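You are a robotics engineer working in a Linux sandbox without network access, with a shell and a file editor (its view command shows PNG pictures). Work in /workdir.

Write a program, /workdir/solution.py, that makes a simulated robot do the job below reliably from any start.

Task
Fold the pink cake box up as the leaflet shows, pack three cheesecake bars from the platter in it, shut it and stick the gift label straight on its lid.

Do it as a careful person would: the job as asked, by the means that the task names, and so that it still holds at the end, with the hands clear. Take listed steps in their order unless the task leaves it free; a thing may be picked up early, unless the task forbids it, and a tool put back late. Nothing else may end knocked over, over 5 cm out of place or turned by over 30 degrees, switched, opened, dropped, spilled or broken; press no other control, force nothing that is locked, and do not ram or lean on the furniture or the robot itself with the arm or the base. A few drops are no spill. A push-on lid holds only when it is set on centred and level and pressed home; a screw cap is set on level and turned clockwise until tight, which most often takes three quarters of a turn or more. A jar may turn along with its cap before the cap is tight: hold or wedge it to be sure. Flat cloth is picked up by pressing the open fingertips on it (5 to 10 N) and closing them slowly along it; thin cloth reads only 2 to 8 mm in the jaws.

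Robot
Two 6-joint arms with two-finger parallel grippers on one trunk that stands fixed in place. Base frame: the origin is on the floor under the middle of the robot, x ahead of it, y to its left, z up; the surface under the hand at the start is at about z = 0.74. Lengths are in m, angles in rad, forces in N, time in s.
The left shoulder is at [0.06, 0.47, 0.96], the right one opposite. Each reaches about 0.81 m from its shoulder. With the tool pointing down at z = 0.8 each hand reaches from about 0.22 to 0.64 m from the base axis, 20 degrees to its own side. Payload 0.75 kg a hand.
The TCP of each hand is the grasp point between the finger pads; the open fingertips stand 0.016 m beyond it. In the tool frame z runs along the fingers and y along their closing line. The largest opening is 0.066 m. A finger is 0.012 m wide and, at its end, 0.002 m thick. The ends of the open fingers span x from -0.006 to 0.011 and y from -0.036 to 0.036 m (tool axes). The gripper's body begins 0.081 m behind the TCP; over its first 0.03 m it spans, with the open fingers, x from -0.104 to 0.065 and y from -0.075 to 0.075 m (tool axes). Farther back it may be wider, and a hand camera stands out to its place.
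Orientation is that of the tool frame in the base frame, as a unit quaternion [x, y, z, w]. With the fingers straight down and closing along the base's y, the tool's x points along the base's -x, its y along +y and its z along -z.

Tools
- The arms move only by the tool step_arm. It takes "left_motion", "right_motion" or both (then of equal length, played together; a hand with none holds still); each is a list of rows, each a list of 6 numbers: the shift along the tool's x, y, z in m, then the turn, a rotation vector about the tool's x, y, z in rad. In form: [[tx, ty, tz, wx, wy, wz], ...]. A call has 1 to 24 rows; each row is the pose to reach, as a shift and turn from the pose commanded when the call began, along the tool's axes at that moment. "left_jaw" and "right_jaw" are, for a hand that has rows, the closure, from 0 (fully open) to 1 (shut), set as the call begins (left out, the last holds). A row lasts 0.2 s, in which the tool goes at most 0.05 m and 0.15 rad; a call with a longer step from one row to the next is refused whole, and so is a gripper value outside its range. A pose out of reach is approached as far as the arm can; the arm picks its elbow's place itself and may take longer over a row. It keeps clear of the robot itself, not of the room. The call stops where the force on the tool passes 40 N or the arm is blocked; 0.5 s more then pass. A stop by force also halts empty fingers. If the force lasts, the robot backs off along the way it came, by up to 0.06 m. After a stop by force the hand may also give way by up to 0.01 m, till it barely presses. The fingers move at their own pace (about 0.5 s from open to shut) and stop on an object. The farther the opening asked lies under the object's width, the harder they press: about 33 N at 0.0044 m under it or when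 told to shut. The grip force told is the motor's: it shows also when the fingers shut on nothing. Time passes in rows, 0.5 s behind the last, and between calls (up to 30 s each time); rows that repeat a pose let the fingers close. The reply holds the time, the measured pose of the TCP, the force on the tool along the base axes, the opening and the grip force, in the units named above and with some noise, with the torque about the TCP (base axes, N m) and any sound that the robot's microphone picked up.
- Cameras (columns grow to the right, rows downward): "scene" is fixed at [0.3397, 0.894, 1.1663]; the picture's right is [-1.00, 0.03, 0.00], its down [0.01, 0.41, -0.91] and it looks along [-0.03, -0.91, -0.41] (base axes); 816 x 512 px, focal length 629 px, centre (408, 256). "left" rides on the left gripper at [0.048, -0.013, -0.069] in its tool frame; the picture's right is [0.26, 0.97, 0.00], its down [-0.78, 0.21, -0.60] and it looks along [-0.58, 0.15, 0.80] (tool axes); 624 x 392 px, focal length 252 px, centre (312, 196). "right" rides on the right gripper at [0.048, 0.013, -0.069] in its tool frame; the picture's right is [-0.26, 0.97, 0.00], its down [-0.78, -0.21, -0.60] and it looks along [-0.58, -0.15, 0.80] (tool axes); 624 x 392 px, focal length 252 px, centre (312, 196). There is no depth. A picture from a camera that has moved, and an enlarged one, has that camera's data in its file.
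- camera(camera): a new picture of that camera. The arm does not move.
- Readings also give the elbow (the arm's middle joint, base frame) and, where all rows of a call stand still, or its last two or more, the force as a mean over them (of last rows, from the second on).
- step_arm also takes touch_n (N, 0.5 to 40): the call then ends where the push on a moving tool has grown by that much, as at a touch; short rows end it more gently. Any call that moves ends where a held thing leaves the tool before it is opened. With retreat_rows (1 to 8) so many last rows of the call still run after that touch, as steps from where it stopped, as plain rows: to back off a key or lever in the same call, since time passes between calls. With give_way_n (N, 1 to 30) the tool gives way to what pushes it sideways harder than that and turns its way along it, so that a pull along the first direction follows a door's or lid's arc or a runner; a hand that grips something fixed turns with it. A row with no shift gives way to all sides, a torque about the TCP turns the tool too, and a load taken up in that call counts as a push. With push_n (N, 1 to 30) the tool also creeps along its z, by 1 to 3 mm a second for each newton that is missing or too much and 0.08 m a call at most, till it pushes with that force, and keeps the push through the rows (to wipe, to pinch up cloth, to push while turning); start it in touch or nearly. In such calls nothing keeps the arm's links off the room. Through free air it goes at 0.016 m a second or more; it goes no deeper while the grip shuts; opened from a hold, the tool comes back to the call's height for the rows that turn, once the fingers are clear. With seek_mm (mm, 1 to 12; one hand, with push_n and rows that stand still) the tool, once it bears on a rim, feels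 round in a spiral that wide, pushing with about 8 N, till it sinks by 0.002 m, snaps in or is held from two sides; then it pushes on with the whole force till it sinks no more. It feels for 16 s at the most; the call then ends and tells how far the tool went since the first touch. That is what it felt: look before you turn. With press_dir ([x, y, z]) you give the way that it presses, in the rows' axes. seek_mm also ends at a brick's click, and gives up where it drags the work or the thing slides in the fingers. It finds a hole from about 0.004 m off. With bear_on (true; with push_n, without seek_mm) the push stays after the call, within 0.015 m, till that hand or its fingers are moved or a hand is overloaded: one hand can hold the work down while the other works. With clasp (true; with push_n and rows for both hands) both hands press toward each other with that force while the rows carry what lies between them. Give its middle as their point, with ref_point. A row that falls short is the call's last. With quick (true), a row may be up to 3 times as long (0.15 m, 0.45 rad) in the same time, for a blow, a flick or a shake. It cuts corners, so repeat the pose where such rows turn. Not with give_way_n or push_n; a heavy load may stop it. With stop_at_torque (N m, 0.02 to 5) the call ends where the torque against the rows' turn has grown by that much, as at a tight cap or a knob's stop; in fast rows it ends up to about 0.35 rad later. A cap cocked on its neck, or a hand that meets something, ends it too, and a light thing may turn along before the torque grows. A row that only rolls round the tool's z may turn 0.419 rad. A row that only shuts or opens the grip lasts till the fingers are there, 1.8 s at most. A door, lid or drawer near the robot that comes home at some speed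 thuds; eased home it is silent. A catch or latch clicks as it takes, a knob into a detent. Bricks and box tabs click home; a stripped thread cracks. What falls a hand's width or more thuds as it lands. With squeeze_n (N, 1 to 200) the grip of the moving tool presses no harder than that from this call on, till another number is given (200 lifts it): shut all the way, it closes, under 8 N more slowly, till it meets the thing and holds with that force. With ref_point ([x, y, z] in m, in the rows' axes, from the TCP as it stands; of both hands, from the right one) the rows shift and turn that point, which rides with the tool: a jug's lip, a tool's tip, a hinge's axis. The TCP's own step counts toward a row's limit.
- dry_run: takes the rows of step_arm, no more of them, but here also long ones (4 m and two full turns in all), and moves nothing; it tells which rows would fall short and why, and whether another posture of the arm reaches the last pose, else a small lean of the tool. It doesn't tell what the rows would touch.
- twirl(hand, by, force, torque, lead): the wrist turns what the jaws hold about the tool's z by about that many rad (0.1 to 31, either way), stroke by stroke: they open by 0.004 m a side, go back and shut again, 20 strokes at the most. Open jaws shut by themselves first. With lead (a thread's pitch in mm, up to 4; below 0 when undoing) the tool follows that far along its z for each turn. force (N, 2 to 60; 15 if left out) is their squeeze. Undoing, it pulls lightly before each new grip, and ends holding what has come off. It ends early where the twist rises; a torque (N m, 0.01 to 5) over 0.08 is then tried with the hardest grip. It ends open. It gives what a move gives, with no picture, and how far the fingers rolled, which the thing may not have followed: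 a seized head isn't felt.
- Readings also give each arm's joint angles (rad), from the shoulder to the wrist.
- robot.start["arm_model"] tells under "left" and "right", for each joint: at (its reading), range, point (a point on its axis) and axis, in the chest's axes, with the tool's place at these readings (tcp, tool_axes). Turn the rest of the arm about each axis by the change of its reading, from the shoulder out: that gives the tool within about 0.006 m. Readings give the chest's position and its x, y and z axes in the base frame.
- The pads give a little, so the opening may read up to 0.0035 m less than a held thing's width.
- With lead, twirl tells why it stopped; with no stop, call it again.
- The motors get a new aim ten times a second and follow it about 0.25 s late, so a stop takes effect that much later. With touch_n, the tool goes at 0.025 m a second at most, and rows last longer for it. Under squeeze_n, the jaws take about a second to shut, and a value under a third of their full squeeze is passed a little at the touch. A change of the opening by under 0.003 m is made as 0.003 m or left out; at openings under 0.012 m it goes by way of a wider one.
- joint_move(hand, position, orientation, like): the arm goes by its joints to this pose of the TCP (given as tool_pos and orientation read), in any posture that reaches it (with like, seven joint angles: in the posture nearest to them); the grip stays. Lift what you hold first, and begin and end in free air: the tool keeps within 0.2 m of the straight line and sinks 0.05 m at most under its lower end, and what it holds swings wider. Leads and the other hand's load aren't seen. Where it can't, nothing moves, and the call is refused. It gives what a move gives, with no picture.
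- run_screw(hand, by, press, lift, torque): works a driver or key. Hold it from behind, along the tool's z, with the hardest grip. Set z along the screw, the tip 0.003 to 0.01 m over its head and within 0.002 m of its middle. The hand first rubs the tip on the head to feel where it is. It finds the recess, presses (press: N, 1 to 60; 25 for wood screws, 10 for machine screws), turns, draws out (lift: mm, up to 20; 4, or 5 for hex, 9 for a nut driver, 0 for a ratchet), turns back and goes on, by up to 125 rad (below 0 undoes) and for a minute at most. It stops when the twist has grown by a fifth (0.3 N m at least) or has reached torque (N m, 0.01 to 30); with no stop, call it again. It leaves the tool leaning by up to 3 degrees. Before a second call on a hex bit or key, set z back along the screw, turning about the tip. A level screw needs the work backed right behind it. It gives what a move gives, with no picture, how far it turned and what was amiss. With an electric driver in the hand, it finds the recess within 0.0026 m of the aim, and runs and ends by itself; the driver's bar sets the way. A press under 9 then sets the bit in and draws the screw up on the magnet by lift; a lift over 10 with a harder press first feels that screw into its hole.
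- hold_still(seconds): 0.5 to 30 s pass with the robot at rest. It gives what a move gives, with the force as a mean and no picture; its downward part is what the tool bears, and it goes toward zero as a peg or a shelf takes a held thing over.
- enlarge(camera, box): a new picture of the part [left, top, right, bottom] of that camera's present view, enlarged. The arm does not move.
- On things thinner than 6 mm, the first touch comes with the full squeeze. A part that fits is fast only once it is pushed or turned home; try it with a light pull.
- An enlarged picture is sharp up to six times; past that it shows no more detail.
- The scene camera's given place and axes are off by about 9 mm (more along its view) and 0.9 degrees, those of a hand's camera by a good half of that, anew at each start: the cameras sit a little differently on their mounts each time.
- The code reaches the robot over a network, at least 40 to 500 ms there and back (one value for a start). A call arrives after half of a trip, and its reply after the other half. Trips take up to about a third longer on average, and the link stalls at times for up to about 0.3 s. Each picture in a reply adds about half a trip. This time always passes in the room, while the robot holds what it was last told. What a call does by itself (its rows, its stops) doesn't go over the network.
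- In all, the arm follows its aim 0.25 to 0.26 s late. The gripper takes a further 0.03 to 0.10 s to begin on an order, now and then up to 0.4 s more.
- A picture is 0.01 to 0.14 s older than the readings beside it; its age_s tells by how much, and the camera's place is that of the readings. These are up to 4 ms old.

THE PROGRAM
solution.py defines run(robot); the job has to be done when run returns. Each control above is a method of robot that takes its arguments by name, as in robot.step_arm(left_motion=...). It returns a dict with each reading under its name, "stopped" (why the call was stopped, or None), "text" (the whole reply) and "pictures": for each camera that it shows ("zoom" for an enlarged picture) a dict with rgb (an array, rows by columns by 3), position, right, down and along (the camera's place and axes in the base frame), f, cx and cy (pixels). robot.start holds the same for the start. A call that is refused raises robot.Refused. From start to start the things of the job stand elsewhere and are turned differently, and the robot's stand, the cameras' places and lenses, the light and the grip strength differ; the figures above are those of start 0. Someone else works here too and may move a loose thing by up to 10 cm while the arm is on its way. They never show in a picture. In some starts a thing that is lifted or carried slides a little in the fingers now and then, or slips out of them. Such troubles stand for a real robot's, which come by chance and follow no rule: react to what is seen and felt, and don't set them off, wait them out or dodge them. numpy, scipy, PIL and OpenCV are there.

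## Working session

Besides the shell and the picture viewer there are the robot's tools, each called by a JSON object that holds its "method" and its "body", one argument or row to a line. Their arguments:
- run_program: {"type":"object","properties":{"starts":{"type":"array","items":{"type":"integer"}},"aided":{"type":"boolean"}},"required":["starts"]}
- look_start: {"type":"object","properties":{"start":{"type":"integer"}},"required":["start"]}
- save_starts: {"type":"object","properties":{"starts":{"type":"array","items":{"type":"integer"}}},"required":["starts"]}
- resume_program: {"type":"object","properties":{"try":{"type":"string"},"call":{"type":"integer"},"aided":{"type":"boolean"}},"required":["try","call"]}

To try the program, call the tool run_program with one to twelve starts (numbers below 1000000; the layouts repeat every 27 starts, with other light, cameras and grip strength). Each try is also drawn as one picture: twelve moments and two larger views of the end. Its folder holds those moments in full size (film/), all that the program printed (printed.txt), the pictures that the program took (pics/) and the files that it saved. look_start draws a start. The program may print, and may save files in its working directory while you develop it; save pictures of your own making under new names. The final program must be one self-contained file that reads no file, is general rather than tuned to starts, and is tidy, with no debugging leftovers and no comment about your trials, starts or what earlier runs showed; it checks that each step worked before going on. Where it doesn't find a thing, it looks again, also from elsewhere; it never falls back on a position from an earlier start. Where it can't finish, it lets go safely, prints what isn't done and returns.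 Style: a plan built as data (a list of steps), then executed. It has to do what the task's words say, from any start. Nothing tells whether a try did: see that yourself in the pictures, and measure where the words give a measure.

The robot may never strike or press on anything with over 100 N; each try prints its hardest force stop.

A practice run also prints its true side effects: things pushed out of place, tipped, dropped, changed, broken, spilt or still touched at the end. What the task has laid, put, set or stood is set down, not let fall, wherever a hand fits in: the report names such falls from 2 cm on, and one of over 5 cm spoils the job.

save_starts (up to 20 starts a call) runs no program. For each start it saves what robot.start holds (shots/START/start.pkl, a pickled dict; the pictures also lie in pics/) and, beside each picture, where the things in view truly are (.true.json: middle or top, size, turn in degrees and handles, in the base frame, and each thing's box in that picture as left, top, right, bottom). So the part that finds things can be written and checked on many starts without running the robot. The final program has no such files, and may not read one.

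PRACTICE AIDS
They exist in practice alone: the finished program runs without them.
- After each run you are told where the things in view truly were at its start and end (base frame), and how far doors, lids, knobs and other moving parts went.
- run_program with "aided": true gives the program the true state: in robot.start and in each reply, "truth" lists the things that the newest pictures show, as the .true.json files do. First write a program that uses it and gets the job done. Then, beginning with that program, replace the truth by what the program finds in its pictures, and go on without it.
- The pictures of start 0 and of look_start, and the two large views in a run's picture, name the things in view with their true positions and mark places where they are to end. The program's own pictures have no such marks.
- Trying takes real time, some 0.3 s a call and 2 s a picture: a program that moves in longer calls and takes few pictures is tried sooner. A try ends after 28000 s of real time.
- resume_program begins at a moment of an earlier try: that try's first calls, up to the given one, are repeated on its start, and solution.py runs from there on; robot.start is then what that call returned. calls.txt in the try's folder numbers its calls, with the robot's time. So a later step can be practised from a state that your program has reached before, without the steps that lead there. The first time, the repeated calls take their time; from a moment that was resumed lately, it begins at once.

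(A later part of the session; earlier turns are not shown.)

View /tmp/m.png

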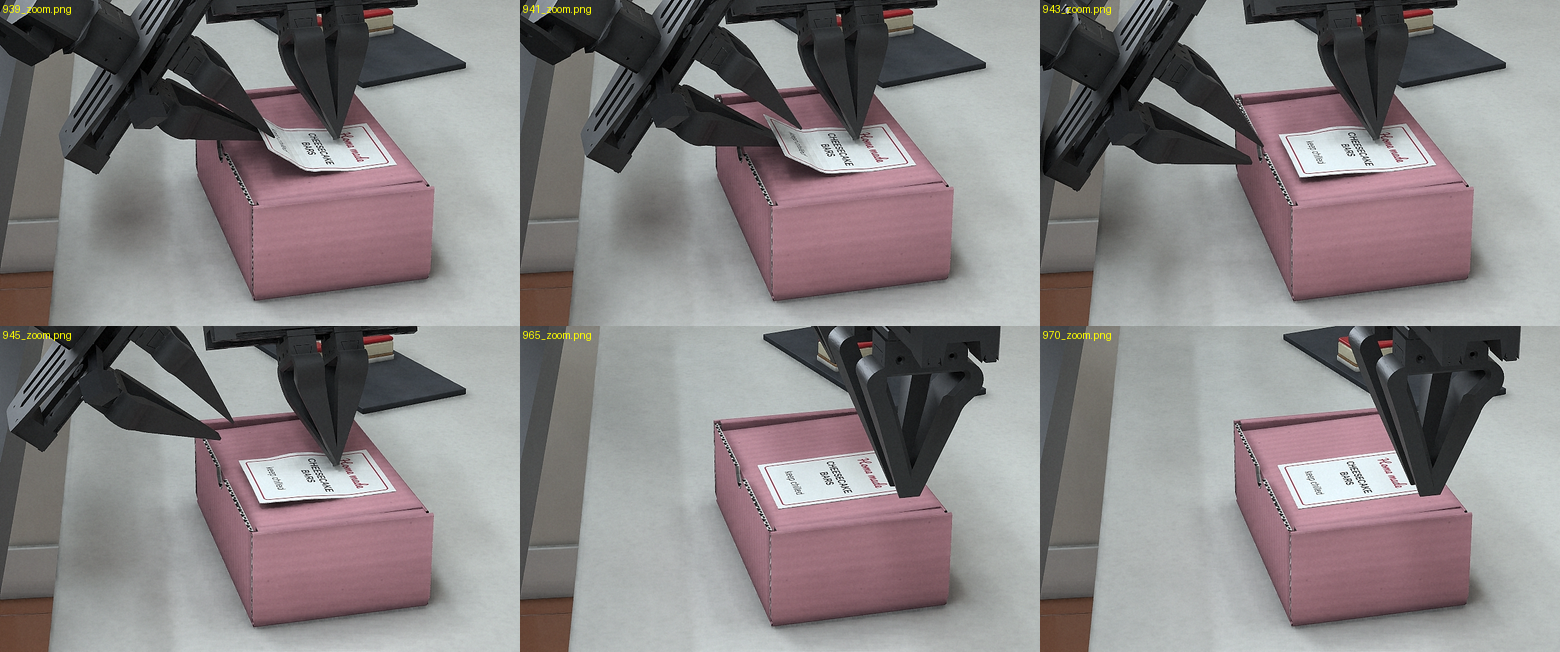

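```bash
cd /workdir && ls && ls src dev && wc -l src/* dev/* && cat mk.sh && nproc && free -g
```

```text
chk.py
ck
dev
lay.py
mk.sh
mont.py
pics
runs
shots
solution.py
src
start0
dev:
arm.py
ba.py
cal.py
exp.py
exp1.py
exp2.py
exp3.py
fr.py
fr2.py
fr3.py
fr4.py
fr5.py
kin.py
outl.py
plot.py
post.py
rect.py

src:
a_kin.py
b_arm.py
dev.py
exp.py
  127 src/a_kin.py
  185 src/b_arm.py
   60 src/dev.py
  423 src/exp.py
   88 dev/arm.py
   81 dev/ba.py
   30 dev/cal.py
   40 dev/exp.py
   36 dev/exp1.py
   49 dev/exp2.py
  167 dev/exp3.py
   22 dev/fr.py
   21 dev/fr2.py
   20 dev/fr3.py
   13 dev/fr4.py
   18 dev/fr5.py
   38 dev/kin.py
   48 dev/outl.py
   15 dev/plot.py
   22 dev/post.py
   16 dev/rect.py
 1519 total
cd /workdir && cat src/a_kin.py src/b_arm.py src/exp.py src/dev.py > solution.py && python3 -c "import solution"
2
               total        used        free      shared  buff/cache   available
Mem:               3           0           3           0           0           3
Swap:              0           0           0
```

```bash
cd /workdir && cat src/a_kin.py src/b_arm.py
```

```text
import re

import cv2
import numpy as np
from scipy.optimize import least_squares
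from scipy.spatial.transform import Rotation

MM = 0.001
UP = np.array([0.0, 0.0, 1.0])
inv = np.linalg.inv
norm = np.linalg.norm


def unit(v):
    return np.asarray(v, float) / norm(v)


def turn(vector):
    """Rotation matrix of a rotation vector."""
    return cv2.Rodrigues(np.asarray(vector, float))[0]


def turn_of(R):
    """Rotation vector of a rotation matrix."""
    return Rotation.from_matrix(R).as_rotvec()


def pose(p=(0, 0, 0), R=np.eye(3)):
    T = np.eye(4)
    T[:3, :3], T[:3, 3] = R, p
    return T


def apply(T, points):
    return np.asarray(points, float) @ T[:3, :3].T + T[:3, 3]


def about(point, axis, degrees):
    """The motion that turns about a line."""
    R = turn(np.asarray(axis, float) * np.radians(degrees))
    return pose(np.asarray(point, float) - R @ point, R)


def blend(A, B, t):
    R = A[:3, :3] @ turn(t * turn_of(A[:3, :3].T @ B[:3, :3]))
    return pose(A[:3, 3] + t * (B[:3, 3] - A[:3, 3]), R)


def axes(z, x):
    """Right-handed axes with this z and an x as near as can be to the given one."""
    z = unit(z)
    x = unit(np.asarray(x, float) - z * np.dot(x, z))
    return np.column_stack([x, np.cross(z, x), z])


def cosd(a):
    return np.cos(np.radians(a))


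def sind(a):
    return np.sin(np.radians(a))


def wrap(degrees, period=360):
    return (degrees + period / 2) % period - period / 2


JOINTS = [0, 1, 3, 4, 5, 6]


class Chain:
    """Kinematics of one arm."""

    def __init__(self, model, chest):
        self.at = np.array(model['at'])[JOINTS]
        self.range = np.array(model['range'])[JOINTS]
        self.points = apply(chest, np.array(model['point'])[JOINTS])
        self.axes = np.array([unit(chest[:3, :3] @ model['axis'][j]) for j in JOINTS])
        R = Rotation.from_matrix(np.array(model['tool_axes']).T).as_matrix()
        self.tool = chest @ pose(model['tcp'], R)

    def forward(self, q):
        """Tool pose and Jacobian."""
        T, points, lines = np.eye(4), [], []
        for p, a, angle in zip(self.points, self.axes, q - self.at):
            points.append(apply(T, p))
            lines.append(T[:3, :3] @ a)
            R = turn(a * angle)
            T = T @ pose(p - R @ p, R)
        T = T @ self.tool
        lines = np.array(lines)
        return T, np.vstack([np.cross(lines, T[:3, 3] - points).T, lines.T])

    def fk(self, q):
        return self.forward(q)[0]

    def ik(self, goal, q, free=False):
        """Joint angles near q for a pose, and by how much they miss it."""
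        for _ in range(40):
            T, J = self.forward(q)
            miss = np.r_[goal[:3, 3] - T[:3, 3], turn_of(goal[:3, :3] @ T[:3, :3].T)]
            if np.abs(miss).max() < 1e-5:
                break
            step = np.linalg.solve(J.T @ J + 1e-5 * np.eye(6), J.T @ miss)
            q = q + step * min(1, 0.4 / np.abs(step).max())
            q = q if free else np.clip(q, *self.range.T)
        return q, norm(miss[:3]) + 0.1 * norm(miss[3:])

    def place(self, point, q):
        """The same wrist angles, with the first three joints set to bring the tool to a point."""
        for _ in range(12):
            T, J = self.forward(q)
            A = J[:3, :3]
            q = q + np.r_[np.linalg.solve(A.T @ A + 1e-3 * np.eye(3), A.T @ (point - T[:3, 3])), 0, 0, 0]
        return np.clip(q, *self.range.T)

    def posture(self, goal, flipped=False):
        """Joint angles for a pose with the elbow up and the wrist bent down, or else turned over."""
        out = goal[:3, 3] - 0.2 * goal[:3, 2] - self.points[1]
        q = np.array([np.arctan2(out[1], out[0]) * self.axes[0, 2], 0.4, 1.2, 0, 1.4, 0])
        T, J = self.forward(q)
        level = turn(np.cross(goal[:3, 2], T[:3, 2])) @ goal[:3, 0]
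        q[5] = np.arctan2(level @ T[:3, 1], level @ T[:3, 0]) * (J[3:, 5] @ T[:3, 2])
        q = self.ik(goal, q, free=True)[0]
        if flipped:
            q[3:] = q[3] + np.pi, -q[4], q[5] + np.pi
        return self.ik(goal, np.clip(wrap(q, 2 * np.pi), *self.range.T))


TIP = np.array([0.004, 0.0, 0.016])                  # middle of the fingertips, tool frame
STIFFNESS = np.array([80, 250, 220, 70, 103, 12.0])  # of the joints, N m / rad
DEAD_BAND = np.radians([0.3, 0.62, 0.4, 0.12, 0.1, 0.3])
SAG = np.radians([0, 1.8, 1.5, 0, 0, 0])             # per metre of lever


class Trouble(Exception):
    """A step did not go as it should."""


class Arm:
    """One arm. `offset` corrects its joint readings, `push` is a force that it is to exert."""

    def __init__(self, name, start):
        self.name = name
        chest = pose(start['chest position'], np.array(start['chest axes']).T)
        self.chain = Chain(start['arm_model'][name], chest)
        self.offset, self.bias, self.heading = np.zeros(6), np.zeros(6), np.zeros(6)
        self.synced = False
        self.read(start)
        self.rest()

    def read(self, reply):
        get = lambda key: np.array(reply[f'{self.name}_{key}'])
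        self.raw = pose(get('tool_pos'), Rotation.from_quat(get('orientation')).as_matrix())
        self.q = get('joint angles')[JOINTS]
        J, lever = self.levers(self.q)
        torques = J.T @ np.r_[get('ft_force'), get('ft_torque')]
        trust = 1 / (STIFFNESS * DEAD_BAND + 0.1)
        self.force = np.linalg.lstsq(lever.T * trust[:, None], torques * trust, rcond=None)[0]
        self.width = float(get('gripper_width'))

    def levers(self, q):
        """Jacobians of the tool and of the fingertips."""
        T, J = self.chain.forward(q)
        return J, J[:3] + np.cross(J[3:].T, T[:3, :3] @ TIP).T

    def rest(self):
        """Take the place where the arm stands as its command."""
        self.command, self.goal, self.q_goal = self.raw, self.pose, self.q
        self.push = self.pushed = np.zeros(3)

    @property
    def pose(self):
        return self.chain.fk(self.q + self.offset) @ inv(self.chain.fk(self.q)) @ self.raw

    @property
    def tip(self):
        return apply(self.pose, TIP)

    def lead(self, path):
        """Commands that lead the soft joints along a path of true poses."""
        q, heading, commands = self.q_goal, self.heading, []
        for T, push in zip(path, np.linspace(self.pushed, self.push, len(path) + 1)[1:]):
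            true, miss = self.chain.ik(T, q + self.offset)
            if miss > 0.004:
                raise Trouble(f'the {self.name} arm cannot reach {T[:3, 3].round(3)}')
            heading = np.clip(heading + (true - self.offset - q) / np.radians(0.15), -1, 1)
            q = true - self.offset
            J, lever = self.levers(q)
            ahead = heading * DEAD_BAND + SAG * J[2] + lever.T @ push / STIFFNESS
            commands.append(self.chain.fk(q + ahead + self.bias))
        return commands, q, heading


def subdivide(paths, step, angle):
    """Cut paths of equal length into common short rows; their first poses are left out."""
    rows = {arm: [] for arm in paths}
    for legs in zip(*(zip(path, path[1:]) for path in paths.values())):
        size = max(max(norm(B[:3, 3] - A[:3, 3]) / step, norm(turn_of(A[:3, :3].T @ B[:3, :3])) / angle)
                   for A, B in legs)
        count = max(1, int(np.ceil(size - 1e-6)))
        for arm, (A, B) in zip(paths, legs):
            rows[arm] += [blend(A, B, (i + 1) / count) for i in range(count)]
    return rows


class Robot:
    """Both arms, moved in true poses."""

    def __init__(self, api):
        self.api = api
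        self.left, self.right = Arm('left', api.start), Arm('right', api.start)
        self.arms = (self.left, self.right)
        self.heard = ''

    def note(self, reply):
        for arm in self.arms:
            arm.read(reply)
        self.heard += ' '.join(line for line in reply['text'].split('\n') if line.startswith('heard'))
        return reply

    def sync(self, arm, q=None):
        """Make the robot's commanded pose known, where the arm stands or at these joint angles."""
        T, q = (arm.raw, arm.q) if q is None else (arm.chain.fk(q), q)
        self.note(self.api.joint_move(hand=arm.name, position=T[:3, 3].tolist(), like=np.insert(q, 2, 0).tolist(),
                                      orientation=Rotation.from_matrix(T[:3, :3]).as_quat().tolist()))
        arm.rest()
        arm.command, arm.synced = T, True

    def wait(self, seconds):
        self.note(self.api.hold_still(seconds=seconds))

    def play(self, rows, jaws, options):
        """Send one call of rows; tell how many of them were played and what stopped them."""
        call = dict(options)
        for arm in rows:
            steps = [inv(arm.command) @ T for T in rows[arm]]
            call[arm.name + '_motion'] = [np.r_[T[:3, 3], turn_of(T[:3, :3])].tolist() for T in steps]
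            if arm in jaws:
                call[arm.name + '_jaw'] = float(np.clip(1 - jaws[arm] / 66, 0, 1))
        reply = self.note(self.api.step_arm(**call))
        stop = reply['stopped'] or ('out of reach' if 'out of reach' in reply['text'] else None)
        for arm in rows:
            arm.command = arm.raw if stop else rows[arm][-1]
        if reply['stopped']:  # a stop also takes back the command of the idle arm
            for arm in self.arms:
                arm.synced = False
                if arm not in rows:
                    back, arm.command = arm.command, arm.raw
                    self.play(subdivide({arm: [arm.raw, back]}, 0.048, 0.145), {}, {})
        return stop

    def move(self, paths, jaws={}, step=0.03, learn=False, **options):
        """Play paths of equal length together, in rows of at most `step` metres."""
        paths = subdivide({arm: [arm.goal, *path] for arm, path in paths.items()}, step, 0.13)
        plans = {arm: arm.lead(path) for arm, path in paths.items()}
        rest, slips = {arm: plans[arm][0] for arm in paths}, 0
        while any(rest.values()):
            rows = subdivide({arm: [arm.command, *rest[arm]] for arm in paths}, 0.048, 0.145)
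            stop = self.play({arm: rows[arm][:24] for arm in rows}, jaws, options)
            done = 24
            if stop and 'left the tool' in stop and slips < 4:
                done, slips = int(re.search(r'row (\d+)', stop).group(1)) - 1, slips + 1
            elif stop:
                for arm in rows:
                    arm.rest()
                raise Trouble(f'a move fell short: {stop}')
            rest = {arm: rows[arm][done:] for arm in rows}
        for arm, (_, q, heading) in plans.items():
            arm.goal, arm.q_goal, arm.heading, arm.pushed = paths[arm][-1], q, heading, arm.push
            if learn:
                arm.bias += 0.7 * np.clip(q - arm.q, -0.02, 0.02)

    def go(self, arm, *path, jaw=None, push=None, **options):
        """Move one arm; `jaw` is the opening in mm, `push` the force to build up on the way."""
        if push is not None:
            arm.push = push * np.ones(3)
        self.move({arm: list(path)}, {} if jaw is None else {arm: jaw}, **options)

    def settle(self, arm, *path, **options):
        """Move through free air and take up what the arm falls short by."""
        self.go(arm, *path, learn=True, **options)
        for _ in range(2):
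            if norm(arm.tip - apply(arm.goal, TIP)) > 1.5 * MM:
                self.go(arm, arm.goal, learn=True)

    def insist(self, arm, *path, along, most=8, within=1.0, **options):
        """Move against a spring, and push as hard as it takes to get there in one direction."""
        self.go(arm, *path, **options)
        for _ in range(3):
            short = (apply(arm.goal, TIP) - arm.tip) @ along
            if abs(short) < within * MM:
                break
            give = ((along @ arm.levers(arm.q)[1]) ** 2 / STIFFNESS).sum()
            force = arm.push @ along
            self.go(arm, arm.goal, push=arm.push + along * (np.clip(force + 0.8 * short / give, -most, most) - force))

    def swing(self, arm, goal, flipped=False, jaw=None):
        """Go straight to a pose, turning the wrist the way that its ranges allow."""
        q, miss = arm.chain.posture(goal, flipped)
        if miss > 0.004:
            raise Trouble(f'the {arm.name} arm cannot reach {goal[:3, 3].round(3)}')
        if not arm.synced:
            self.sync(arm)
        here = arm.q_goal + arm.offset
        path = [arm.chain.place((1 - t) * arm.goal[:3, 3] + t * goal[:3, 3], here + t * (q - here))
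                for t in np.linspace(0, 1, 3 + int(np.abs(q - here).max() / 0.5))[1:-1]]
        if here[4] * q[4] < 0:
            for stage in path + [q]:
                self.sync(arm, stage - arm.offset)
            path = []
        self.go(arm, *map(arm.chain.fk, path), goal, jaw=jaw)
```

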